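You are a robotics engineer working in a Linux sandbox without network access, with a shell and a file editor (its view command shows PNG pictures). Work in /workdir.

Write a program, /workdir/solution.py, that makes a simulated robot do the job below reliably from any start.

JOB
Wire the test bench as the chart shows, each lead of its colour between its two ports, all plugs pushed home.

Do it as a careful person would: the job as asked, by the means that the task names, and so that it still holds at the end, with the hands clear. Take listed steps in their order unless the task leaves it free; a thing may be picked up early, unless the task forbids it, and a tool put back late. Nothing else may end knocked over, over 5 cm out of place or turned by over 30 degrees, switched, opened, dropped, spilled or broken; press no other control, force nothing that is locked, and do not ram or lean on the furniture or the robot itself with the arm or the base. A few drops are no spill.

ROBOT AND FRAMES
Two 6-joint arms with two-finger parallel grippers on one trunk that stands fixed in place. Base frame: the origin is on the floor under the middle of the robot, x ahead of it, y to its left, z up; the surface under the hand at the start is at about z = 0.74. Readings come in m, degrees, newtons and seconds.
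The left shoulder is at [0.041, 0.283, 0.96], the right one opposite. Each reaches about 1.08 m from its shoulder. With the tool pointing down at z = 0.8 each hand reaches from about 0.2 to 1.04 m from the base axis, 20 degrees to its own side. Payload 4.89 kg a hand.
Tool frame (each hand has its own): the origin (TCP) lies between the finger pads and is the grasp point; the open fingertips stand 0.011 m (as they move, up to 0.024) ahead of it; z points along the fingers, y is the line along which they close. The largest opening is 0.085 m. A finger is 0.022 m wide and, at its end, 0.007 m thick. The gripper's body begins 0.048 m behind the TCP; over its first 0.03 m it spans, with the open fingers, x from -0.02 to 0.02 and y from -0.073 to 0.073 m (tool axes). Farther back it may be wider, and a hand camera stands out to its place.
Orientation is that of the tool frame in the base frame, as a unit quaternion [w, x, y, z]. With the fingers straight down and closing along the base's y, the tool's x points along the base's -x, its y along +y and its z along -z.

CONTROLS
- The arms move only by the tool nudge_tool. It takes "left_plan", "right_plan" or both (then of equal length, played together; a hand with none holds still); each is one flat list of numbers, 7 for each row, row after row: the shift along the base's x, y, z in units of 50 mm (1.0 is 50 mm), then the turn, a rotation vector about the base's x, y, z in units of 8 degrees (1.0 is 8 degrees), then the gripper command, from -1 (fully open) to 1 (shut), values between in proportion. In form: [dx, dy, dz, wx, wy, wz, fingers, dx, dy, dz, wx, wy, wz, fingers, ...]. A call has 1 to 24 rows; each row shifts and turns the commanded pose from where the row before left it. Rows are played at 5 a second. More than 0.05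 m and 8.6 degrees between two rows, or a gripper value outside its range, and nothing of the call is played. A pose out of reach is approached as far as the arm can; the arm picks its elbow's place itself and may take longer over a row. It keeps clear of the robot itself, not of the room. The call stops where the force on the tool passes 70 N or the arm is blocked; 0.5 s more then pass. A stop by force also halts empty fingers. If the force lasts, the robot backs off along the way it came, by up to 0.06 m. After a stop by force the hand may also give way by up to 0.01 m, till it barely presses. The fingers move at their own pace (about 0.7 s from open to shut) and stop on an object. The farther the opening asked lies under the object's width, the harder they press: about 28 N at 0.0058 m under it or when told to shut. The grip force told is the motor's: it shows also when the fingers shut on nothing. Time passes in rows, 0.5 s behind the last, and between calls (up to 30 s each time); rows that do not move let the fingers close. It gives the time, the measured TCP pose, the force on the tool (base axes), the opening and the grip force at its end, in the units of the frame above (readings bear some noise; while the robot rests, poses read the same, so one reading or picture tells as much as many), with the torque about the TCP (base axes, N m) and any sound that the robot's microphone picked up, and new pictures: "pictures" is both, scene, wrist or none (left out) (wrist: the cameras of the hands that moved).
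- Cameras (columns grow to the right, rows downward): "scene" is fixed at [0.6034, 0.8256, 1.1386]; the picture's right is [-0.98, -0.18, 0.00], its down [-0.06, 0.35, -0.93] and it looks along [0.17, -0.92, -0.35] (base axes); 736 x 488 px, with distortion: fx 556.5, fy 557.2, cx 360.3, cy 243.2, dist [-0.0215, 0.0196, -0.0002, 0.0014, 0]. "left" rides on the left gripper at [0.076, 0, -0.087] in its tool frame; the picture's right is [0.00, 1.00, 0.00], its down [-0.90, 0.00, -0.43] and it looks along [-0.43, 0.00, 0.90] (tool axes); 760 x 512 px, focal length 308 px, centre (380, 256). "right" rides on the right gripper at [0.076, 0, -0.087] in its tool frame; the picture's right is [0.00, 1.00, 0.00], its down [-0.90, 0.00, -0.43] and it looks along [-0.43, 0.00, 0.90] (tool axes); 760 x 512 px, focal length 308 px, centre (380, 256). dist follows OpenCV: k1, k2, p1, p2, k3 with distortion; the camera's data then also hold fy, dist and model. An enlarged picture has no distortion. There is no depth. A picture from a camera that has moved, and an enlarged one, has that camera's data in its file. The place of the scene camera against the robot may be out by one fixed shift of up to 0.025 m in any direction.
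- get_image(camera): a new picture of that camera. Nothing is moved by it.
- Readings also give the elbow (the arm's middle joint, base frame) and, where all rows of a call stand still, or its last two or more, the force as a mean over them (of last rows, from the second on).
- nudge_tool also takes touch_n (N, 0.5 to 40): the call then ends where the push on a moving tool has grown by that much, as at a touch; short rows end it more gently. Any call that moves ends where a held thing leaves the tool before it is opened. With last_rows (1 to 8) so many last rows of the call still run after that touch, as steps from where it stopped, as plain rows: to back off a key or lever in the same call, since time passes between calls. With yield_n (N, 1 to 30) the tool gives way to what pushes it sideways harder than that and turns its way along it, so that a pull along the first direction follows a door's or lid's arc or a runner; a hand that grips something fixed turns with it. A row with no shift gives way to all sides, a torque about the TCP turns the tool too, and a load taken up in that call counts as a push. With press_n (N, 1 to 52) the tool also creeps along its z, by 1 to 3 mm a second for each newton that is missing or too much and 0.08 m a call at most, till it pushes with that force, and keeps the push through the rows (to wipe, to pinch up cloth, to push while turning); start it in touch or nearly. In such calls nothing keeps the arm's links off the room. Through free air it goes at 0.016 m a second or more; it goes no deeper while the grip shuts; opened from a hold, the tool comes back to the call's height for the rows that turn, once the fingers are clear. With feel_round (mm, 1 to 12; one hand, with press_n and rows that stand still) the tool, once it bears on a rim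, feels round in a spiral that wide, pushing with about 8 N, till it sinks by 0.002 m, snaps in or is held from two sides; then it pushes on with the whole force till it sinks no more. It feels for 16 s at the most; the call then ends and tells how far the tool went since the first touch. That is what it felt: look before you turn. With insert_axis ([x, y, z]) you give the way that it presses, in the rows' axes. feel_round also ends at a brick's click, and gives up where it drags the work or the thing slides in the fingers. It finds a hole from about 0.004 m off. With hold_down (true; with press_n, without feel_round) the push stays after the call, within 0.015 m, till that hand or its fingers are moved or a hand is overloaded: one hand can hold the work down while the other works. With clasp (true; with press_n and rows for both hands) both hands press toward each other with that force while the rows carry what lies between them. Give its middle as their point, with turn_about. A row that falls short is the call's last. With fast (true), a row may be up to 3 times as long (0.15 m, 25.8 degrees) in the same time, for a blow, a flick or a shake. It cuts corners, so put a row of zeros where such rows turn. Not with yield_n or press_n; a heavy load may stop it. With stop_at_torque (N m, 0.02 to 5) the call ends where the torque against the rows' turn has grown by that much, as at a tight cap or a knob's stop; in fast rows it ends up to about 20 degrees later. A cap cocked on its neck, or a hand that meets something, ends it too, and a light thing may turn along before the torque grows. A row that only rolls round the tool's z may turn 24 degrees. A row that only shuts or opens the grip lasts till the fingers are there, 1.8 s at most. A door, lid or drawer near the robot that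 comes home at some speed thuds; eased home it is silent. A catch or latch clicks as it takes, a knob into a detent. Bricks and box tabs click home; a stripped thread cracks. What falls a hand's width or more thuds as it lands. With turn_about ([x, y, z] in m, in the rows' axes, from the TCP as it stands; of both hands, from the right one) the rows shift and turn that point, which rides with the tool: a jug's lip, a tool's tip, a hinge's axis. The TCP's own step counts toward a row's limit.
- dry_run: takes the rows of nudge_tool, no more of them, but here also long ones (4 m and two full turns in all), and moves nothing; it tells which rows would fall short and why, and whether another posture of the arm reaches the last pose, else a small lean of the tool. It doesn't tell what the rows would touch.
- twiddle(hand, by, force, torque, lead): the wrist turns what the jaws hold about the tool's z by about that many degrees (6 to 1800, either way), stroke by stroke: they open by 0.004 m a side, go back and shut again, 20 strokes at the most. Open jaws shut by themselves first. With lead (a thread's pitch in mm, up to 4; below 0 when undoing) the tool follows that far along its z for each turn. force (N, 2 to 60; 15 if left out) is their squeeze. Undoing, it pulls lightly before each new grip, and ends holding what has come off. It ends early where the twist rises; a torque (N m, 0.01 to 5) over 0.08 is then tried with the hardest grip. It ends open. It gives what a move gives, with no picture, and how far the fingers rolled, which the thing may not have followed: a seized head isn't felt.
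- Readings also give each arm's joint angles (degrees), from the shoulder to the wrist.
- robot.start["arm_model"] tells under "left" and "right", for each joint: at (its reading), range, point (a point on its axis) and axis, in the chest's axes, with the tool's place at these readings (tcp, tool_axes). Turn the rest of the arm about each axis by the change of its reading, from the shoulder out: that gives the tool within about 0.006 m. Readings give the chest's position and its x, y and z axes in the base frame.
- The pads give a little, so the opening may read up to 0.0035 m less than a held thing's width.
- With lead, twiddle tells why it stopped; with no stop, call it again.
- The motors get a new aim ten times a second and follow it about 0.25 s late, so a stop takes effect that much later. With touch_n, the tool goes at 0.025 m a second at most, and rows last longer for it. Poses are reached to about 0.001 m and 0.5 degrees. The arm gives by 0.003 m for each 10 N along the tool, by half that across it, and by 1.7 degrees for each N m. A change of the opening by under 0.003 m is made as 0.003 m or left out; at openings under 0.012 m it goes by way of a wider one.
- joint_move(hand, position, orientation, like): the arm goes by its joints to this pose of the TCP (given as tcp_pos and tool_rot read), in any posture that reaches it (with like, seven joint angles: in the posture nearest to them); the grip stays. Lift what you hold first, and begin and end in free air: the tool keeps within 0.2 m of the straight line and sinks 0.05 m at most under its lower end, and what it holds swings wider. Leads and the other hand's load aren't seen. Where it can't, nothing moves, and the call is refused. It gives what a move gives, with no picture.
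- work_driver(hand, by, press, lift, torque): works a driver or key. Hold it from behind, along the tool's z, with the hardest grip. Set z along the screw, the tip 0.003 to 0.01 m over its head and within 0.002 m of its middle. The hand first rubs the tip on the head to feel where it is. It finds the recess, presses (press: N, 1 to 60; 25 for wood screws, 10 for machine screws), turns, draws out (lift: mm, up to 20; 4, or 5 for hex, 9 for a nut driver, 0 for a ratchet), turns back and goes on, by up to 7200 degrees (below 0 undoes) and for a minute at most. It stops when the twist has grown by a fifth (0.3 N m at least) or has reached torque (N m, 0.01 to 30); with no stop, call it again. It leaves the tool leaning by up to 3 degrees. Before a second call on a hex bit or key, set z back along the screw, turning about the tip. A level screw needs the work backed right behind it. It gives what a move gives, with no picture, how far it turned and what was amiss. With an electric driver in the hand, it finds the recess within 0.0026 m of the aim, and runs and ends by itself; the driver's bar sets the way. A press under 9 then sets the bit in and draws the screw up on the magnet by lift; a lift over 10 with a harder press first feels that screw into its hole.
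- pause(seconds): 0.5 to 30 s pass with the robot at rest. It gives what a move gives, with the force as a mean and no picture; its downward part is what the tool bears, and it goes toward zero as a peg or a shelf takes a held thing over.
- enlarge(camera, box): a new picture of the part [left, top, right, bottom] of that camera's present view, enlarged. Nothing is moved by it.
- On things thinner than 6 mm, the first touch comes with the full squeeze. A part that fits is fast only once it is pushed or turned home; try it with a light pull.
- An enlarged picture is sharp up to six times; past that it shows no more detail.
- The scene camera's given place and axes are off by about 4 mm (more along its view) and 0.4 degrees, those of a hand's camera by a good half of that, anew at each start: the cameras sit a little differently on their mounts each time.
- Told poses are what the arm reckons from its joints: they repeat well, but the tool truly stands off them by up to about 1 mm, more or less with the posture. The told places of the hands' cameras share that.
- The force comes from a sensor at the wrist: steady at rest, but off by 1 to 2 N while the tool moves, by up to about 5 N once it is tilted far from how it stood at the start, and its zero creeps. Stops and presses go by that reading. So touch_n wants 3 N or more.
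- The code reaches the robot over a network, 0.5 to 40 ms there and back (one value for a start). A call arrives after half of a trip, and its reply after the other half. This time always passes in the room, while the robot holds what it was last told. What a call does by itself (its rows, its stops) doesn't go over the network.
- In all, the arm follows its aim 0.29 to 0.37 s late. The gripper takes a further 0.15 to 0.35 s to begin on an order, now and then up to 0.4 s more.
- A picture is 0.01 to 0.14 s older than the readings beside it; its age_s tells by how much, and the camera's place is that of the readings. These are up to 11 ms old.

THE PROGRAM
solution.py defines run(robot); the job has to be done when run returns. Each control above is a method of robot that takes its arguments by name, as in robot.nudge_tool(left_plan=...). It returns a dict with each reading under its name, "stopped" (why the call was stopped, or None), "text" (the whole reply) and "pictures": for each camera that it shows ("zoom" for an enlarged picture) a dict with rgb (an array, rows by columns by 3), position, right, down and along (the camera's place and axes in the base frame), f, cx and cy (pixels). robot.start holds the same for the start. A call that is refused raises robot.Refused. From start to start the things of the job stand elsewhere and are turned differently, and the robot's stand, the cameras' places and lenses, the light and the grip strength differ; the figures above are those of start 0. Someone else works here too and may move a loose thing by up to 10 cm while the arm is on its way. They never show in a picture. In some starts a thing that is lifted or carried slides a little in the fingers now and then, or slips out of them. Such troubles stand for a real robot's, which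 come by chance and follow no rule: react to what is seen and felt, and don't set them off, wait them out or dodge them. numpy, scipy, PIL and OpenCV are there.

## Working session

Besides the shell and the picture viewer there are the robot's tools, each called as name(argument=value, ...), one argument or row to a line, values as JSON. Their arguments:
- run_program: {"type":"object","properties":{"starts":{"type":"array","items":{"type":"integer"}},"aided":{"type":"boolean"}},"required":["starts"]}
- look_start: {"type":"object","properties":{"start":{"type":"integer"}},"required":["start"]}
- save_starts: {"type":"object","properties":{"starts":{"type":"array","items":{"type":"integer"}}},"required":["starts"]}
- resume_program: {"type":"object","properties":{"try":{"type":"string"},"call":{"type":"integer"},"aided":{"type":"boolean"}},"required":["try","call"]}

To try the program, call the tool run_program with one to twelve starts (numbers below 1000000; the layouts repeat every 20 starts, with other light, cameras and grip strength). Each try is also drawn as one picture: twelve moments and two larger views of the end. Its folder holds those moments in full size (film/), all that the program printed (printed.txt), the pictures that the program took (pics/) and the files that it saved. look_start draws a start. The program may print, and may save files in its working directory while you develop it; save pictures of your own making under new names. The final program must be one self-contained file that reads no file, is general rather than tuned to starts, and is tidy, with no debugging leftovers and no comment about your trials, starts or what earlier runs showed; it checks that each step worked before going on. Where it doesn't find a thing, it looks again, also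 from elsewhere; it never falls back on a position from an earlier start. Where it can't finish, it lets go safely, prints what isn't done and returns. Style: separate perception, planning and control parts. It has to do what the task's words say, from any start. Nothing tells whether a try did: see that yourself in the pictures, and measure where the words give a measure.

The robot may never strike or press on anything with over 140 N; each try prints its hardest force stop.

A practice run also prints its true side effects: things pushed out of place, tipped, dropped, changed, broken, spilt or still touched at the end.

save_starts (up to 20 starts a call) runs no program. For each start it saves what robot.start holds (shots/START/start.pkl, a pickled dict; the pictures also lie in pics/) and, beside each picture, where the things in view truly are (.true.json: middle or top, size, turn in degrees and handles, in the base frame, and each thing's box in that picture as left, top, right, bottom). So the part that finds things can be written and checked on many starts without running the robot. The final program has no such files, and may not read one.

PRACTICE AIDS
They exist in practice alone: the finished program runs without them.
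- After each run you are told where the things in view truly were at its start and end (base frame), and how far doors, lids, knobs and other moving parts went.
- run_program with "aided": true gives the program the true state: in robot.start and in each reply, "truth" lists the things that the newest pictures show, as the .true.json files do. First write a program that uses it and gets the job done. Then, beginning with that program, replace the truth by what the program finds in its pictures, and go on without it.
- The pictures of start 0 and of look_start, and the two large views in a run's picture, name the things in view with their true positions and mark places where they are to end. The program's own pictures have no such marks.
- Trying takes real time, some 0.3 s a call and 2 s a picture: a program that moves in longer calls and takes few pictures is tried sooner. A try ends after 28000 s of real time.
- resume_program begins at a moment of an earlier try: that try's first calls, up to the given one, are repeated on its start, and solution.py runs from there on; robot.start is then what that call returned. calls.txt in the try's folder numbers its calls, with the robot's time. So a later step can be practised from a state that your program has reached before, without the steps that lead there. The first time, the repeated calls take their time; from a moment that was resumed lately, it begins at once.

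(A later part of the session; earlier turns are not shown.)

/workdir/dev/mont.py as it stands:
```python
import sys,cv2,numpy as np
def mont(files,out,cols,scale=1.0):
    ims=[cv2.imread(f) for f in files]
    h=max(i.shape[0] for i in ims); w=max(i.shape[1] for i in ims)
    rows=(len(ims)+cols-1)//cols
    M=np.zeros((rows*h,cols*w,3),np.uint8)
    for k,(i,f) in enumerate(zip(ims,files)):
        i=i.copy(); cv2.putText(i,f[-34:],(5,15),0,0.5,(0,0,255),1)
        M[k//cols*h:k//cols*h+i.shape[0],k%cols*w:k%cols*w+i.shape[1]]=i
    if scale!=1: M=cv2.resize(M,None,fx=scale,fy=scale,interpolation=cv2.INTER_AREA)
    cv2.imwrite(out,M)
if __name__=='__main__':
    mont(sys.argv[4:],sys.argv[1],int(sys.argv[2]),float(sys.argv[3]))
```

View /tmp/a.png

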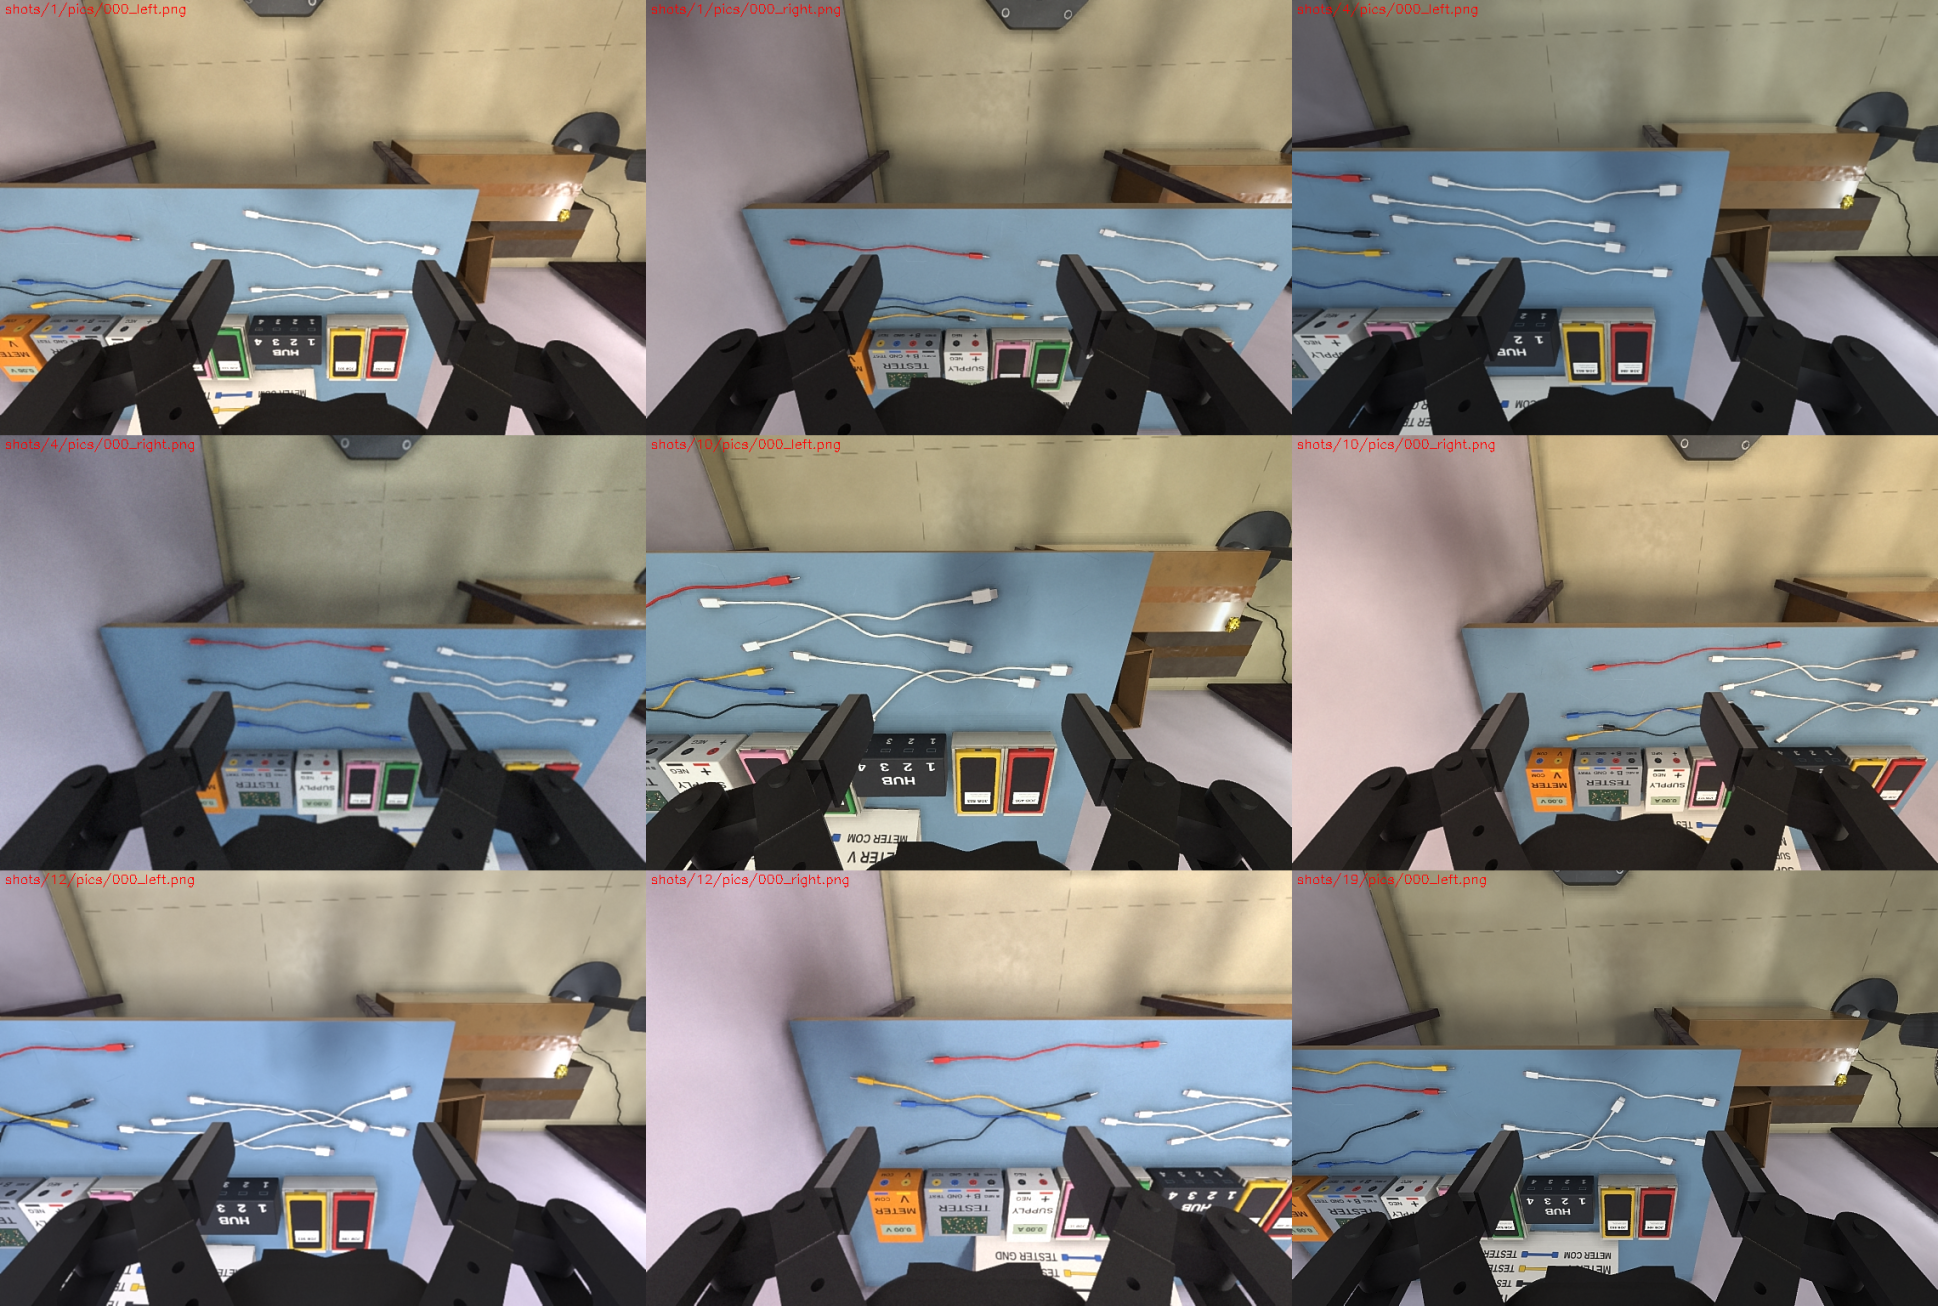

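```bash
cd /workdir
cat > dev/explib.py <<'E'
import numpy as np, pickle, time, cv2
from scipy.spatial.transform import Rotation as Rot
def q2R(q): return Rot.from_quat([q[1],q[2],q[3],q[0]]).as_matrix()
def toolR(yaw,tilt):
    """yaw (deg): heading the plug points; tilt (deg): lean of the fingers toward it"""
    return (Rot.from_euler('z',yaw,degrees=True)*Rot.from_euler('y',180-tilt,degrees=True)).as_matrix()
class H:
    def __init__(s,robot,side):
        s.r=robot; s.side=side; s.g=-1; s.last=robot.start; s.n=0
    @property
    def p(s): return np.array(s.last[s.side+'_tcp_pos'])
    @property
    def R(s): return q2R(s.last[s.side+'_tool_rot'])
    def show(s,tag=''):
        l=s.last; k=s.side
        print(tag,k,'t',l['time_s'],np.round(s.p,4),'F',l[k+'_contact_force'],'T',l[k+'_wrist_torque'],'gap',l[k+'_finger_gap'],l[k+'_finger_force'],'J',l[k+'_joint angles'],l['stopped'])
    def call(s,rows,**kw):
        t=time.time()
        s.last=s.r.nudge_tool(**{s.side+'_plan':[float(v) for r in rows for v in r]},**kw)
        s.show('%.1fs'%(time.time()-t)); return s.last
    def go(s,p=None,R=None,g=None,step=0.04,settle=1,**kw):
        if g is not None: s.g=g
        d=np.zeros(3) if p is None else np.array(p)-s.p
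        w=np.zeros(3) if R is None else Rot.from_matrix(R@s.R.T).as_rotvec(degrees=True)
        n=int(max(1,np.ceil(np.linalg.norm(d)/step),np.ceil(np.linalg.norm(w)/8)))
        rows=[[*(d/n/0.05),*(w/n/8),s.g]]*n+[[0]*6+[s.g]]*settle
        while rows:
            s.call(rows[:24],**kw); rows=rows[24:]
        return s.last
    def pic(s,name,box=None,cam=None):
        t=time.time(); cam=cam or s.side
        r=s.r.enlarge(camera=cam,box=[int(b) for b in box]) if box is not None else s.r.get_image(camera=cam)
        p=list(r['pictures'].values())[0]
        p=dict(p,tcp=s.p,R=s.R)
        pickle.dump(p,open(name+'.pkl','wb')); cv2.imwrite(name+'.png',p['rgb'][...,::-1])
        print('pic',name,p['rgb'].shape,p['f'],p['cx'],p['cy'],'%.1fs'%(time.time()-t),list(r.keys())[:6])
        return p
def proj(p,X):
    d=np.array(X)-p['position']; z=d@p['along']
    return np.array([p['cx']+p['f']*(d@p['right'])/z,p['cy']+p['f']*(d@p['down'])/z]).T
def box(c,zoom): 
    w,h=760/zoom/2,512/zoom/2
    return [c[0]-w,c[1]-h,c[0]+w,c[1]+h]
E
cat dev/explib.py > solution.py; cat >> solution.py <<'E'
def run(robot):
    import os; print(os.getcwd(), os.listdir('.'))
    L=H(robot,'left'); R=H(robot,'right')
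    L.go([0.80,0.11,0.84],toolR(0,25))
    print(L.last['text'])
    p=L.pic('hub')
    L.pic('hubz',box(proj(p,[0.91,0.11,0.765]),3))
    L.go([0.80,0.26,0.84])
    p=L.pic('ph')
    L.pic('phz',box(proj(p,[0.91,0.26,0.765]),3))
    L.go([0.72,0.348,0.80],toolR(95,25))
    p=L.pic('wide')
    L.pic('widez',box(proj(p,[0.72,0.348,0.744]),4))
    L.go([0.72,0.348,0.82],toolR(0,0))
    L.go([0.72,0.348,0.80],toolR(-85,25))
    p=L.pic('wide2')
    L.pic('wide2z',box(proj(p,[0.72,0.348,0.744]),4))
    L.go([0.751,0.018,0.80],toolR(-85,25))
    p=L.pic('nar')
    L.pic('narz',box(proj(p,[0.751,0.018,0.744]),4))
    L.go([0.6,0.3,1.0],toolR(0,0))
    R.go([0.80,-0.28,0.84],toolR(0,25))
    p=R.pic('tes')
    R.pic('tesz',box(proj(p,[0.91,-0.28,0.765]),3))
    R.go([0.639,-0.169,0.80],toolR(90,25))
    p=R.pic('red')
    R.pic('redz',box(proj(p,[0.639,-0.169,0.744]),4))
E
```

```text
(no output)
```

run_program(
  starts=[0],
)

```text
start 0: the program ran to its end; ended at 26 s after 23 calls; force stops 0; side effects: none; picture: runs/002_start0/film.png
truly, at the start (base frame, m): white charging lead middle [0.811, 0.204, 0.744]; wide plug middle [0.768, 0.365, 0.744], turned 15.0 degrees; narrow plug middle [0.863, 0.049, 0.745], turned -156.0 degrees; white charging lead middle [0.736, 0.182, 0.742]; wide plug middle [0.72, 0.348, 0.744], turned 5.0 degrees; narrow plug middle [0.751, 0.018, 0.743], turned -175.0 degrees; white charging lead middle [0.822, 0.045, 0.743]; wide plug middle [0.826, 0.21, 0.744], turned 5.0 degrees; narrow plug middle [0.801, -0.118, 0.743], turned 172.0 degrees; white charging lead middle [0.849, 0.101, 0.742]; wide plug middle [0.847, 0.268, 0.744], turned 1.0 degrees; narrow plug middle [0.853, -0.063, 0.743], turned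 -178.0 degrees; red test lead middle [0.638, -0.337, 0.743]; red test plug middle [0.639, -0.169, 0.744], turned 0.0 degrees; red test plug middle [0.637, -0.504, 0.744], turned 180.0 degrees; black test lead middle [0.737, -0.381, 0.743]
truly, at the end (base frame, m): white charging lead middle [0.811, 0.204, 0.744]; wide plug middle [0.768, 0.365, 0.744], turned 15.0 degrees; narrow plug middle [0.863, 0.049, 0.745], turned -156.0 degrees; white charging lead middle [0.736, 0.182, 0.742]; wide plug middle [0.72, 0.348, 0.744], turned 5.0 degrees; narrow plug middle [0.751, 0.018, 0.743], turned -175.0 degrees; white charging lead middle [0.822, 0.045, 0.743]; wide plug middle [0.826, 0.21, 0.744], turned 5.0 degrees; narrow plug middle [0.801, -0.118, 0.743], turned 172.0 degrees; white charging lead middle [0.849, 0.101, 0.742]; wide plug middle [0.847, 0.268, 0.744], turned 1.0 degrees; narrow plug middle [0.853, -0.063, 0.743], turned -178.0 degrees; red test lead middle [0.638, -0.337, 0.743]; red test plug middle [0.639, -0.169, 0.744], turned 0.0 degrees; red test plug middle [0.637, -0.504, 0.744], turned 180.0 degrees; black test lead middle [0.737, -0.381, 0.743]
cx and cy of its own', 'pictures']
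0.8s left t 4.1 [0.7997 0.2601 0.8397] F [-1.5, 0.3, 0.3] T [-0.02, -0.22, 0.01] gap 0.0851 0.2 J [2.4, 39.5, 0.0, 94.3, 158.8, 91.1, 2.4] None
pic ph (512, 760, 3) 308.5 380.0 256.0 0.8s ['stopped', 'text', 'taken', 'pictures']
pic phz (512, 760, 3) 923.0 383.0 95.9 0.6s ['stopped', 'text', '2.99 times; it has an f, cx and cy of its own', 'pictures']
1.5s left t 7.4 [0.7214 0.3475 0.8003] F [-0.3, -0.5, -1.4] T [0.14, -0.02, -0.02] gap 0.0851 0.0 J [3.4, 41.2, 0.0, 89.2, 126.8, 114.8, 98.9] None
pic wide (512, 760, 3) 308.5 380.0 256.0 1.2s ['stopped', 'text', 'taken', 'pictures']
pic widez (512, 760, 3) 1233.9 368.0 356.0 0.7s ['stopped', 'text', '4.00 times; it has an f, cx and cy of its own', 'pictures']
1.7s left t 10.9 [0.7199 0.3475 0.8197] F [0.3, -0.1, -0.5] T [0.0, 0.03, 0.01] gap 0.0851 0.0 J [-5.3, 35.1, 0.0, 93.7, 129.1, 90.3, -5.0] None
1.4s left t 14.1 [0.7193 0.3476 0.8006] F [0.8, 0.0, 0.2] T [0.0, 0.06, -0.02] gap 0.0851 0.0 J [-14.4, 37.0, 0.0, 96.8, 129.3, 65.6, -100.4] None
pic wide2 (512, 760, 3) 308.5 380.0 256.0 0.9s ['stopped', 'text', 'taken', 'pictures']
pic wide2z (512, 760, 3) 1233.9 380.0 368.0 0.6s ['stopped', 'text', '4.00 times; it has an f, cx and cy of its own', 'pictures']
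1.3s left t 16.8 [0.7509 0.018  0.7999] F [0.9, -0.2, -0.1] T [-0.01, 0.08, -0.03] gap 0.0851 0.2 J [13.4, 48.9, 0.0, 78.0, 135.4, 66.3, -69.9] None
pic nar (512, 760, 3) 308.5 380.0 256.0 0.7s ['stopped', 'text', 'taken', 'pictures']
pic narz (512, 760, 3) 1233.9 388.0 364.0 0.5s ['stopped', 'text', '4.00 times; it has an f, cx and cy of its own', 'pictures']
1.4s left t 20.1 [0.5996 0.2996 1.0005] F [0.3, -0.4, -0.1] T [0.06, 0.02, 0.0] gap 0.0851 0.1 J [-1.4, 9.4, 0.0, 101.0, 110.3, 90.0, -1.6] None
1.3s right t 22.3 [ 0.8005 -0.2799  0.8404] F [-0.6, 0.9, 0.2] T [-0.12, -0.12, -0.03] gap 0.0851 0.1 J [0.5, 39.0, 0.0, 95.2, 159.1, 90.2, 0.6] None
pic tes (512, 760, 3) 308.5 380.0 256.0 0.9s ['stopped', 'text', 'taken', 'pictures']
pic tesz (512, 760, 3) 923.0 380.0 97.4 0.7s ['stopped', 'text', '2.99 times; it has an f, cx and cy of its own', 'pictures']
1.5s right t 25.6 [ 0.6376 -0.1696  0.7994] F [-1.0, 0.1, 0.2] T [-0.01, -0.13, -0.04] gap 0.0851 0.2 J [1.4, 32.6, 0.0, 107.2, 140.3, 65.1, -88.8] None
pic red (512, 760, 3) 308.5 380.0 256.0 1.1s ['stopped', 'text', 'taken', 'pictures']
pic redz (512, 760, 3) 1233.9 400.0 356.0 0.6s ['stopped', 'text', '4.00 times; it has an f, cx and cy of its own', 'pictures']
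```

```bash
cd /workdir; ls runs/002_start0 runs/002_start0/*/ | head -80; head -60 runs/002_start0/printed.txt | cut -c1-250; cd runs/002_start0;  python3 ../../dev/mont.py /tmp/a.png 2 1 hub.png hubz.png ph.png phz.png tes.png tesz.png
```

```text
runs/002_start0:
calls.txt
film
film.png
hub.pkl
hub.png
hubz.pkl
hubz.png
nar.pkl
nar.png
narz.pkl
narz.png
ph.pkl
ph.png
phz.pkl
phz.png
pics
printed.txt
red.pkl
red.png
redz.pkl
redz.png
solution.py
tes.pkl
tes.png
tesz.pkl
tesz.png
wide.pkl
wide.png
wide2.pkl
wide2.png
wide2z.pkl
wide2z.png
widez.pkl
widez.png

runs/002_start0/film/:
00_0s.png
01_0s.png
02_7s.png
03_7s.png
04_14s.png
05_14s.png
06_20s.png
07_20s.png
08_26s.png
09_26s.png
10_26s.png
11_26s.png

runs/002_start0/pics/:
000_left.json
000_left.png
000_right.json
000_right.png
000_scene.json
000_scene.png
002_left.json
002_left.png
003_zoom.json
003_zoom.png
005_left.json
005_left.png
006_zoom.json
006_zoom.png
009_left.json
009_left.png
010_zoom.json
010_zoom.png
014_left.json
014_left.png
015_zoom.json
015_zoom.png
017_left.json
017_left.png
018_zoom.json
018_zoom.png
022_right.json
022_right.png
023_zoom.json
/workdir/runs/002_start0 ['.link', 'solution.py', 'printed.txt', 'pics']
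1.2s left t 2.5 [0.7996 0.1104 0.8397] F [-1.2, 0.1, 0.2] T [-0.02, -0.17, 0.01] gap 0.0851 0.0 J [15.1, 44.6, 0.0, 84.0, 152.8, 96.5, 13.9] None
time_s: 2.5
left_tcp_pos: [0.7996, 0.1104, 0.8397]
left_tool_rot: [0.216, -0.002, 0.976, 0.001]
left_contact_force: [-1.2, 0.1, 0.2]
left_wrist_torque: [-0.02, -0.17, 0.01]
left_finger_gap: 0.0851
left_finger_force: 0.0
left_joint angles: [15.1, 44.6, 0.0, 84.0, 152.8, 96.5, 13.9]
left_elbow: [0.346, 0.3359, 1.2631]
right_tcp_pos: [0.6189, -0.3371, 1.0292]
right_tool_rot: [0.001, 0.0, 1.0, 0.0]
right_contact_force: [0.2, 0.3, 0.3]
right_wrist_torque: [-0.05, 0.03, 0.0]
right_finger_gap: 0.0851
right_finger_force: 0.1
right_joint angles: [-5.3, 9.7, 0.0, 96.2, 106.0, 90.0, -5.3]
right_elbow: [0.1321, -0.4199, 1.379]
left joints allow a turn about the tool's z of: [180.0, -160.0]
chest position: [0.0, -0.0, 0.9599]
chest axes: [[1.0, -0.0001, 0.0], [0.0001, 1.0, 0.0], [0.0, 0.0, 1.0]]
pic hub (512, 760, 3) 308.5 380.0 256.0 0.8s ['stopped', 'text', 'taken', 'pictures']
pic hubz (512, 760, 3) 923.0 386.0 94.4 0.8s ['stopped', 'text', '2.99 times; it has an f, cx and cy of its own', 'pictures']
0.8s left t 4.1 [0.7997 0.2601 0.8397] F [-1.5, 0.3, 0.3] T [-0.02, -0.22, 0.01] gap 0.0851 0.2 J [2.4, 39.5, 0.0, 94.3, 158.8, 91.1, 2.4] None
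pic ph (512, 760, 3) 308.5 380.0 256.0 0.8s ['stopped', 'text', 'taken', 'pictures']
pic phz (512, 760, 3) 923.0 383.0 95.9 0.6s ['stopped', 'text', '2.99 times; it has an f, cx and cy of its own', 'pictures']
1.5s left t 7.4 [0.7214 0.3475 0.8003] F [-0.3, -0.5, -1.4] T [0.14, -0.02, -0.02] gap 0.0851 0.0 J [3.4, 41.2, 0.0, 89.2, 126.8, 114.8, 98.9] None
pic wide (512, 760, 3) 308.5 380.0 256.0 1.2s ['stopped', 'text', 'taken', 'pictures']
pic widez (512, 760, 3) 1233.9 368.0 356.0 0.7s ['stopped', 'text', '4.00 times; it has an f, cx and cy of its own', 'pictures']
1.7s left t 10.9 [0.7199 0.3475 0.8197] F [0.3, -0.1, -0.5] T [0.0, 0.03, 0.01] gap 0.0851 0.0 J [-5.3, 35.1, 0.0, 93.7, 129.1, 90.3, -5.0] None
1.4s left t 14.1 [0.7193 0.3476 0.8006] F [0.8, 0.0, 0.2] T [0.0, 0.06, -0.02] gap 0.0851 0.0 J [-14.4, 37.0, 0.0, 96.8, 129.3, 65.6, -100.4] None
pic wide2 (512, 760, 3) 308.5 380.0 256.0 0.9s ['stopped', 'text', 'taken', 'pictures']
pic wide2z (512, 760, 3) 1233.9 380.0 368.0 0.6s ['stopped', 'text', '4.00 times; it has an f, cx and cy of its own', 'pictures']
1.3s left t 16.8 [0.7509 0.018  0.7999] F [0.9, -0.2, -0.1] T [-0.01, 0.08, -0.03] gap 0.0851 0.2 J [13.4, 48.9, 0.0, 78.0, 135.4, 66.3, -69.9] None
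pic nar (512, 760, 3) 308.5 380.0 256.0 0.7s ['stopped', 'text', 'taken', 'pictures']
pic narz (512, 760, 3) 1233.9 388.0 364.0 0.5s ['stopped', 'text', '4.00 times; it has an f, cx and cy of its own', 'pictures']
1.4s left t 20.1 [0.5996 0.2996 1.0005] F [0.3, -0.4, -0.1] T [0.06, 0.02, 0.0] gap 0.0851 0.1 J [-1.4, 9.4, 0.0, 101.0, 110.3, 90.0, -1.6] None
1.3s right t 22.3 [ 0.8005 -0.2799  0.8404] F [-0.6, 0.9, 0.2] T [-0.12, -0.12, -0.03] gap 0.0851 0.1 J [0.5, 39.0, 0.0, 95.2, 159.1, 90.2, 0.6] None
pic tes (512, 760, 3) 308.5 380.0 256.0 0.9s ['stopped', 'text', 'taken', 'pictures']
pic tesz (512, 760, 3) 923.0 380.0 97.4 0.7s ['stopped', 'text', '2.99 times; it has an f, cx and cy of its own', 'pictures']
1.5s right t 25.6 [ 0.6376 -0.1696  0.7994] F [-1.0, 0.1, 0.2] T [-0.01, -0.13, -0.04] gap 0.0851 0.2 J [1.4, 32.6, 0.0, 107.2, 140.3, 65.1, -88.8] None
pic red (512, 760, 3) 308.5 380.0 256.0 1.1s ['stopped', 'text', 'taken', 'pictures']
pic redz (512, 760, 3) 1233.9 400.0 356.0 0.6s ['stopped', 'text', '4.00 times; it has an f, cx and cy of its own', 'pictures']
```

View /tmp/a.png

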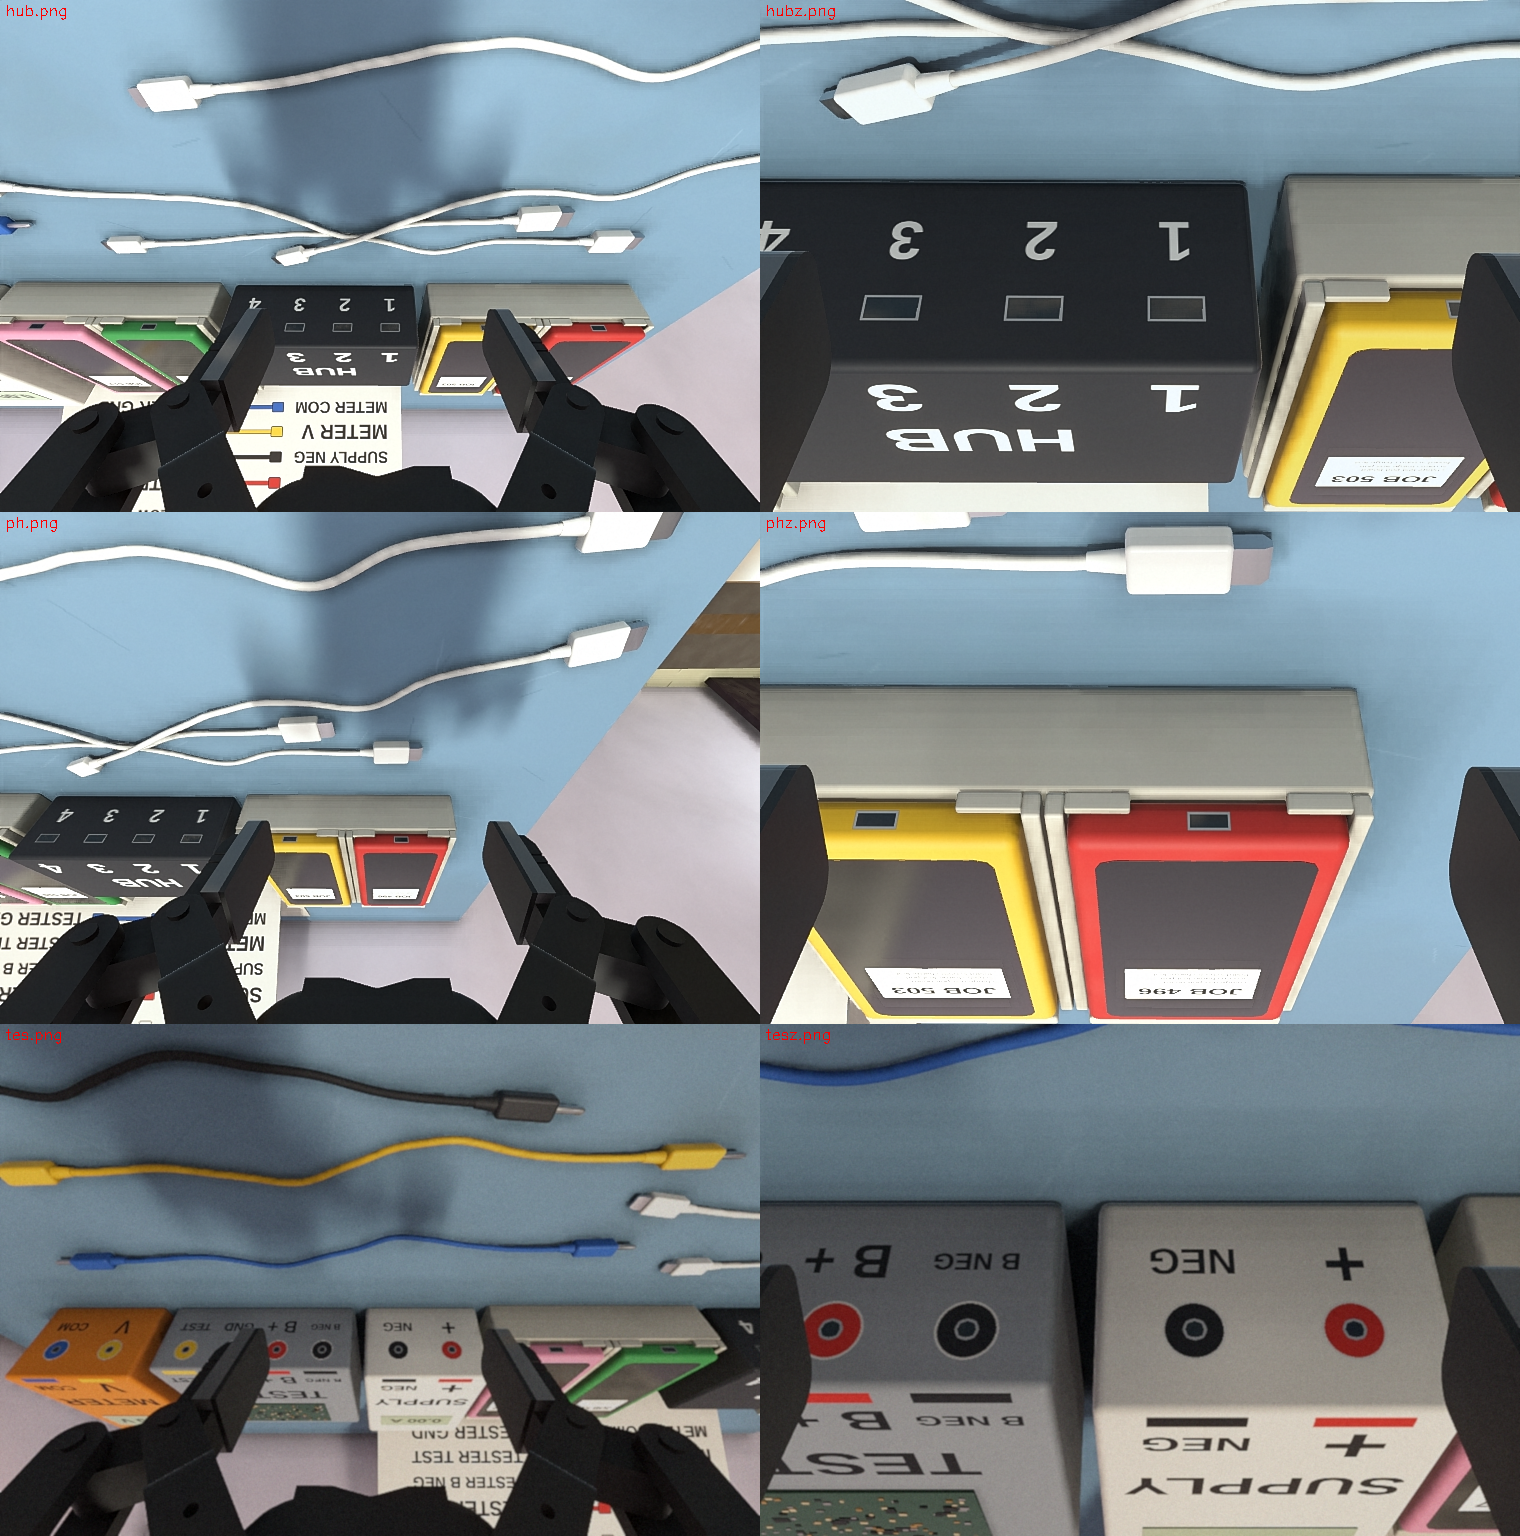

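```bash
cd /workdir/runs/002_start0;  python3 ../../dev/mont.py /tmp/a.png 2 0.8 widez.png wide2z.png narz.png redz.png
```

```text
(no output)
```

View /tmp/a.png

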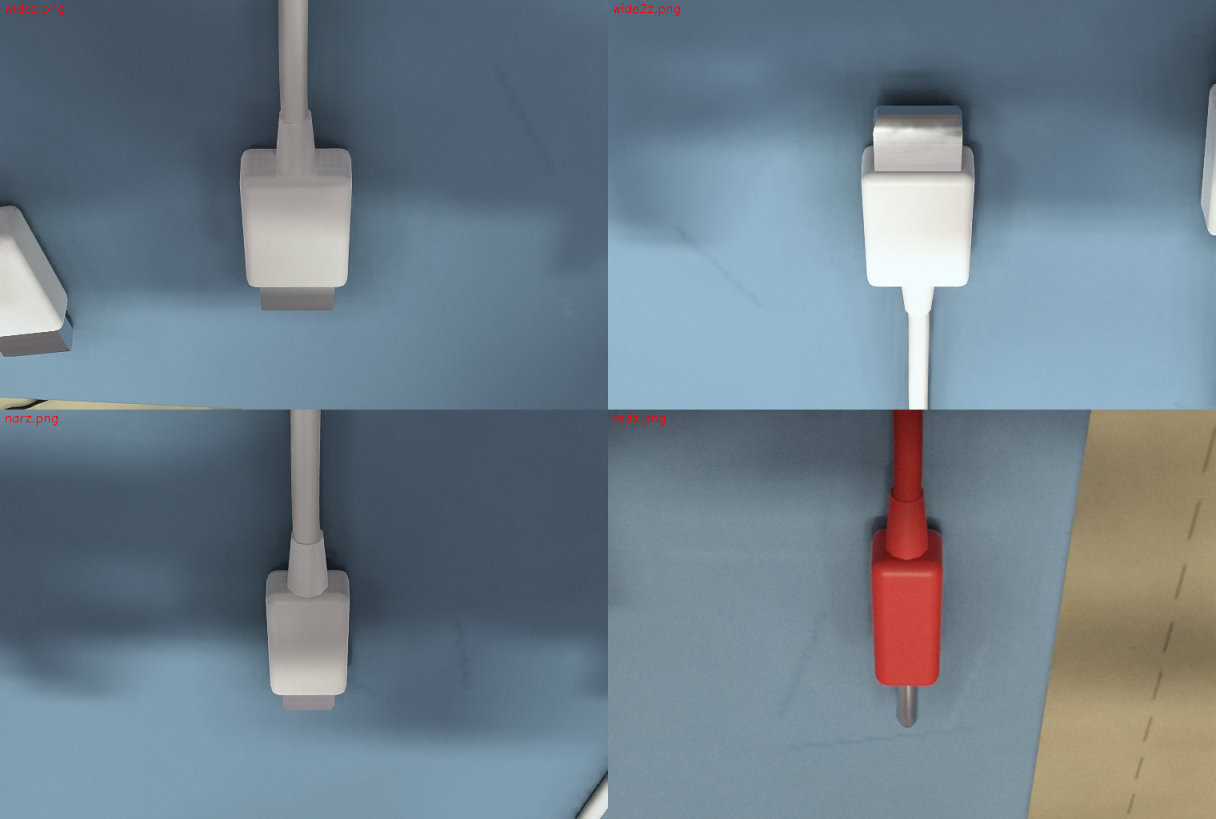

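```bash
cd /workdir; cat > dev/geo.py <<'E'
import numpy as np,pickle
def load(f): return pickle.load(open(f,'rb'))
def ray(p,u,v):
    d=p['along']+p['right']*(u-p['cx'])/p['f']+p['down']*(v-p['cy'])/p['f']
    return np.array(p['position']),d/np.linalg.norm(d)
def tri(*rays):
    A=sum(np.eye(3)-np.outer(d,d) for o,d in rays); b=sum((np.eye(3)-np.outer(d,d))@o for o,d in rays)
    return np.linalg.solve(A,b)
def hit(p,u,v,ax,val):
    o,d=ray(p,u,v); return o+d*(val-o[ax])/d[ax]
E
cd runs/002_start0; python3 - <<'E'
import sys; sys.path.insert(0,'../../dev')
from geo import *
np.set_printoptions(precision=4,suppress=True)
hub,hz,ph,pz,tes,tz=[load(n+'.pkl') for n in 'hub hubz ph phz tes tesz'.split()]
for a,b in [((417,308),(193,326)),((274,308),(144,326)),((131,308),(95,326))]:
    print('hub',tri(ray(hz,*a),ray(ph,*b)))
r=tri(ray(pz,449,309),ray(hub,598,328)); print('red',r)
print('yel',hit(pz,117,308,0,r[0]))
print('green',hit(hub,149,327,0,r[0]),'pink',hit(hub,37,326,0,r[0]))
print('hub base',hit(hz,300,181,2,0.74),hit(hz,485,181,2,0.74),'cradle base',hit(pz,300,175,2,0.74),hit(pz,597,177,2,0.74))
x=hit(hz,300,181,2,0.74)[0]
print('hub top',hit(hz,300,368,0,x),'port1 corners',hit(hz,388,297,0,x),hit(hz,445,321,0,x))
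print('red corners',hit(pz,427,300,0,r[0]),hit(pz,470,318,0,r[0]))
x=hit(tz,500,179,2,0.74)[0]; print('supply base',x)
for u,v in [(594,305),(434,305),(207,305),(72,305)]: print(hit(tz,u,v,0,x))
for u,v in [(185,325),(109,326),(55,325)]: print(hit(tes,u,v,0,x))
print('top',hit(tz,500,380,0,x),'ring',hit(tz,565,305,0,x),hit(tz,624,305,0,x),'rim',hit(tz,582,305,0,x),hit(tz,607,305,0,x))
w,w2,n,rd=[load(n+'.pkl') for n in 'widez wide2z narz redz'.split()]
k=1/0.8
def h(p,u,v,z): return hit(p,u*k,v*k,2,z)
print('wide body rear top',h(w,296,178,.748),'front top',h(w,297,287,.748),'tip',h(w,297,310,.746),'cone start',h(w,294,118,.746),'rear bottom',h(w,296,150,.74))
print('wide2 front top',h(w2,918-608,174,.748),'rear',h(w2,918-608,286,.748),'tip bottom',h(w2,918-608,106,.743),'shell w',h(w2,875-608,150,.746),h(w2,962-608,150,.746))
print('nar rear top',h(n,308,600-410,.7465),'front top',h(n,308,695-410,.7465),'tip',h(n,308,710-410,.7445),'shell',h(n,283,700-410,.7445),h(n,334,700-410,.7445),'cone',h(n,307,540-410,.745))
print('red rear top',h(rd,907-608,572-410,.749),'front top',h(rd,907-608,686-410,.749),'tip',h(rd,907-608,727-410,.7455),'pin',h(rd,897-608,700-410,.7445),h(rd,917-608,700-410,.7445),'cone',h(rd,907-608,500-410,.746))
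E
```

```text
hub [0.9099 0.1189 0.7792]
hub [0.909  0.0828 0.7798]
hub [0.9081 0.047  0.7804]
red [0.9096 0.2768 0.7797]
yel [0.9096 0.1929 0.7799]
green [ 0.9096 -0.0633  0.7798] pink [ 0.9096 -0.1479  0.7792]
hub base [0.9111 0.0868 0.74  ] [0.9108 0.139  0.74  ] cradle base [0.9081 0.2369 0.74  ] [0.9086 0.3199 0.74  ]
hub top [0.9111 0.0901 0.7949] port1 corners [0.9111 0.1116 0.7758] [0.9111 0.126  0.7824]
red corners [0.9096 0.2713 0.7774] [0.9096 0.2819 0.7823]
supply base 0.9100538889993304
[ 0.9101 -0.2255  0.7789]
[ 0.9101 -0.2664  0.7789]
[ 0.9101 -0.3245  0.7788]
[ 0.9101 -0.359   0.7787]
[ 0.9101 -0.4297  0.7782]
[ 0.9101 -0.4874  0.7789]
[ 0.9101 -0.5293  0.7781]
top [ 0.9101 -0.2512  0.7987] ring [ 0.9101 -0.2329  0.7789] [ 0.9101 -0.2178  0.7789] rim [ 0.9101 -0.2286  0.7789] [ 0.9101 -0.2222  0.7789]
wide body rear top [0.7224 0.3385 0.748 ] front top [0.7202 0.3623 0.748 ] tip [0.7195 0.3707 0.746 ] cone start [0.7234 0.3294 0.746 ] rear bottom [0.7222 0.3406 0.74  ]
wide2 front top [0.7198 0.3581 0.748 ] rear [0.722  0.3342 0.748 ] tip bottom [0.7191 0.3659 0.743 ] shell w [0.7137 0.3602 0.746 ] [0.7256 0.3613 0.746 ]
nar rear top [0.7511 0.0238 0.7465] front top [0.7529 0.0027 0.7465] tip [ 0.7534 -0.0035  0.7445] shell [ 0.7492 -0.0013  0.7445] [ 0.7574 -0.0006  0.7445] cone [0.7501 0.0336 0.745 ]
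red rear top [ 0.6399 -0.1826  0.749 ] front top [ 0.6401 -0.1586  0.749 ] tip [ 0.6403 -0.1437  0.7455] pin [ 0.6419 -0.1496  0.7445] [ 0.6386 -0.1497  0.7445] cone [ 0.6399 -0.1925  0.746 ]
```

```bash
cd /workdir
sed -i 's/        print(tag,k,.t./        log(tag,k,"t"/; s/        print(.pic.,name/        log("pic",name/' dev/explib.py
cat >> dev/explib.py <<'E'
def log(*a):
    with open('log.txt','a') as f: print(*a,file=f)
def grip_pose(front,yaw,tilt,half_h,margin=0.002,clear=0.0):
    R=toolR(yaw,tilt); fw=np.array([np.cos(np.radians(yaw)),np.sin(np.radians(yaw)),0])
    corner=np.array(front)-fw*(0.022*np.cos(np.radians(tilt))+margin)+[0,0,-half_h+clear]
    return corner-0.0245*R[:,2]-0.011*R[:,0],R
def G(gap): return float(1-2*gap/0.085)
E
cat dev/explib.py > solution.py; cat >> solution.py <<'E'
def run(robot):
    L=H(robot,'left'); R=H(robot,'right')
    yaw=95; fw=np.array([np.cos(np.radians(yaw)),np.sin(np.radians(yaw)),0])
    front=np.array([0.72,0.348,0.744])+0.013*fw
    p,Rt=grip_pose(front,yaw,20,0.004)
    L.go(p+[0,0,0.04],Rt,g=G(0.028),settle=3)
    L.pic('a')
    L.go(p+[0,0,0.006],Rt)
    L.go(p+[0,0,-0.004],Rt,step=0.002,touch_n=4,settle=0)
    log('expected',p); log(L.last['text'])
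    L.go(L.p+[0,0,0.001])
    L.pic('b')
    L.go(g=1,settle=3)
    L.pic('c')
    L.go(L.p+[0,0,0.06])
    L.pic('d')
    L.pic('dz',box([380,300],3))
    L.pic('ds',cam='scene')
    p,Rt=grip_pose([0.91-0.03,0.119,0.7795],0,20,0.004,clear=0.001)
    L.go(p+[-0.03,0,0.02],Rt)
    L.go(p,Rt)
    L.pic('e')
    L.pic('ez',box([380,300],3))
    L.pic('es',cam='scene')
    L.go(p+[0.018,0,0],Rt)
    L.pic('fz',box([380,300],3))
E
```

```text
(no output)
```

run_program(
  starts=[0],
)

```text
start 0: the program ran to its end; ended at 16 s after 19 calls; force stops 0; side effects: tb usb1 lead a is still touched; picture: runs/003_start0/film.png
truly, at the start (base frame, m): white charging lead middle [0.811, 0.204, 0.744]; wide plug middle [0.768, 0.365, 0.744], turned 15.0 degrees; narrow plug middle [0.863, 0.049, 0.745], turned -156.0 degrees; white charging lead middle [0.736, 0.182, 0.742]; wide plug middle [0.72, 0.348, 0.744], turned 5.0 degrees; narrow plug middle [0.751, 0.018, 0.743], turned -175.0 degrees; white charging lead middle [0.822, 0.045, 0.743]; wide plug middle [0.826, 0.21, 0.744], turned 5.0 degrees; narrow plug middle [0.801, -0.118, 0.743], turned 172.0 degrees; white charging lead middle [0.849, 0.101, 0.742]; wide plug middle [0.847, 0.268, 0.744], turned 1.0 degrees; narrow plug middle [0.853, -0.063, 0.743], turned -178.0 degrees; red test lead middle [0.638, -0.337, 0.743]; red test plug middle [0.639, -0.169, 0.744], turned 0.0 degrees; red test plug middle [0.637, -0.504, 0.744], turned 180.0 degrees; black test lead middle [0.737, -0.381, 0.743]
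truly, at the end (base frame, m): white charging lead middle [0.811, 0.204, 0.744]; wide plug middle [0.768, 0.365, 0.744], turned 15.0 degrees; narrow plug middle [0.863, 0.049, 0.745], turned -156.0 degrees; white charging lead middle [0.753, 0.067, 0.755]; wide plug middle [0.885, 0.119, 0.78], turned -90.0 degrees; narrow plug middle [0.75, -0.05, 0.744], turned -137.0 degrees; white charging lead middle [0.822, 0.045, 0.743]; wide plug middle [0.826, 0.21, 0.744], turned 5.0 degrees; narrow plug middle [0.801, -0.118, 0.743], turned 172.0 degrees; white charging lead middle [0.849, 0.101, 0.742]; wide plug middle [0.847, 0.268, 0.744], turned 1.0 degrees; narrow plug middle [0.853, -0.063, 0.743], turned -178.0 degrees; red test lead middle [0.638, -0.337, 0.743]; red test plug middle [0.639, -0.169, 0.744], turned 0.0 degrees; red test plug middle [0.637, -0.504, 0.744], turned 180.0 degrees; black test lead middle [0.737, -0.381, 0.743]
```

```bash
cd /workdir/runs/003_start0; grep -v -E '^(right_|chest|left_joint|left_elbow)' log.txt | cut -c1-150; python3 ../../dev/mont.py /tmp/a.png 3 0.8 b.png c.png d.png dz.png e.png ez.png fz.png ds.png es.png
```

```text
1.9s left t 3.9 [0.7204 0.3405 0.807 ] F [-0.9, -0.4, -0.1] T [0.05, -0.08, -0.04] gap 0.0276 0.1 J [2.4, 39.5, 0.0, 89.9, 126.9, 110.0, 98.0] None
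pic a (512, 760, 3) 308.5 380.0 256.0 1.0s ['stopped', 'text', 'taken', 'pictures']
0.5s left t 4.9 [0.7206 0.3407 0.7729] F [-0.5, -0.6, -0.1] T [0.08, -0.03, -0.01] gap 0.0276 0.0 J [2.2, 42.6, 0.0, 90.4, 130.1, 109.4, 97.8] None
0.8s left t 6.6 [0.7208 0.3401 0.7659] F [-1.5, -0.2, 0.4] T [0.03, -0.15, -0.05] gap 0.0276 0.0 J [2.5, 43.4, 0.0, 90.3, 130.7, 109.9, 98.0] stopped 
expected [0.7206725  0.34031325 0.76678469]
time_s: 6.6
left_tcp_pos: [0.7208, 0.3401, 0.7659]
left_tool_rot: [-0.116, 0.726, -0.665, -0.13]
left_contact_force: [-1.5, -0.2, 0.4]
left_wrist_torque: [0.03, -0.15, -0.05]
left_finger_gap: 0.0276
left_finger_force: 0.0
left joints allow a turn about the tool's z of: [270.0, -70.0]
stopped in row 6 (left hand): the force on the tool changed by as much as was asked; the commanded pose now lies on the row's line, as far along as th
0.8s left t 7.6 [0.7208 0.34   0.7667] F [-1.2, 0.6, -0.7] T [-0.06, -0.12, -0.05] gap 0.0276 0.1 J [2.5, 43.3, 0.0, 90.2, 130.5, 109.9, 98.0] None
pic b (512, 760, 3) 308.5 380.0 256.0 0.6s ['stopped', 'text', 'taken', 'pictures']
1.3s left t 9.7 [0.7209 0.34   0.7667] F [-1.1, 0.4, -0.5] T [-0.04, -0.11, -0.05] gap 0.0161 28.3 J [2.5, 43.3, 0.0, 90.2, 130.5, 109.9, 98.0] None
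pic c (512, 760, 3) 308.5 380.0 256.0 0.7s ['stopped', 'text', 'taken', 'pictures']
1.4s left t 10.9 [0.7206 0.3398 0.8269] F [-1.3, -0.6, -0.6] T [0.1, -0.15, -0.07] gap 0.0161 27.4 J [2.5, 38.0, 0.0, 89.0, 124.2, 109.9, 98.0] None
pic d (512, 760, 3) 308.5 380.0 256.0 0.7s ['stopped', 'text', 'taken', 'pictures']
pic dz (512, 760, 3) 923.6 381.5 125.8 0.7s ['stopped', 'text', '2.99 times; it has an f, cx and cy of its own', 'pictures']
pic ds (488, 736, 3) 556.5 360.3 243.2 0.8s ['stopped', 'text', 'taken', 'pictures']
4.0s left t 14.2 [0.8295 0.1188 0.8232] F [-0.9, 0.8, 0.3] T [-0.1, -0.14, -0.02] gap 0.0161 27.7 J [13.5, 48.9, 0.0, 75.7, 144.4, 94.8, 12.5] None
1.2s left t 15.2 [0.8598 0.1193 0.8031] F [-1.2, 0.0, 0.5] T [0.0, -0.17, 0.01] gap 0.0161 27.3 J [12.8, 53.8, 0.0, 69.1, 142.4, 94.1, 12.0] None
pic e (512, 760, 3) 308.5 380.0 256.0 0.8s ['stopped', 'text', 'taken', 'pictures']
pic ez (512, 760, 3) 923.6 381.5 125.8 0.7s ['stopped', 'text', '2.99 times; it has an f, cx and cy of its own', 'pictures']
pic es (488, 736, 3) 556.5 360.3 243.2 0.8s ['stopped', 'text', 'taken', 'pictures']
1.2s left t 16.4 [0.8769 0.1194 0.8031] F [-3.7, 1.3, 0.5] T [-0.01, -0.09, 0.05] gap 0.0161 27.6 J [12.5, 55.9, 0.0, 64.9, 140.1, 94.1, 11.8] None
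pic fz (512, 760, 3) 923.6 381.5 125.8 0.7s ['stopped', 'text', '2.99 times; it has an f, cx and cy of its own', 'pictures']
```

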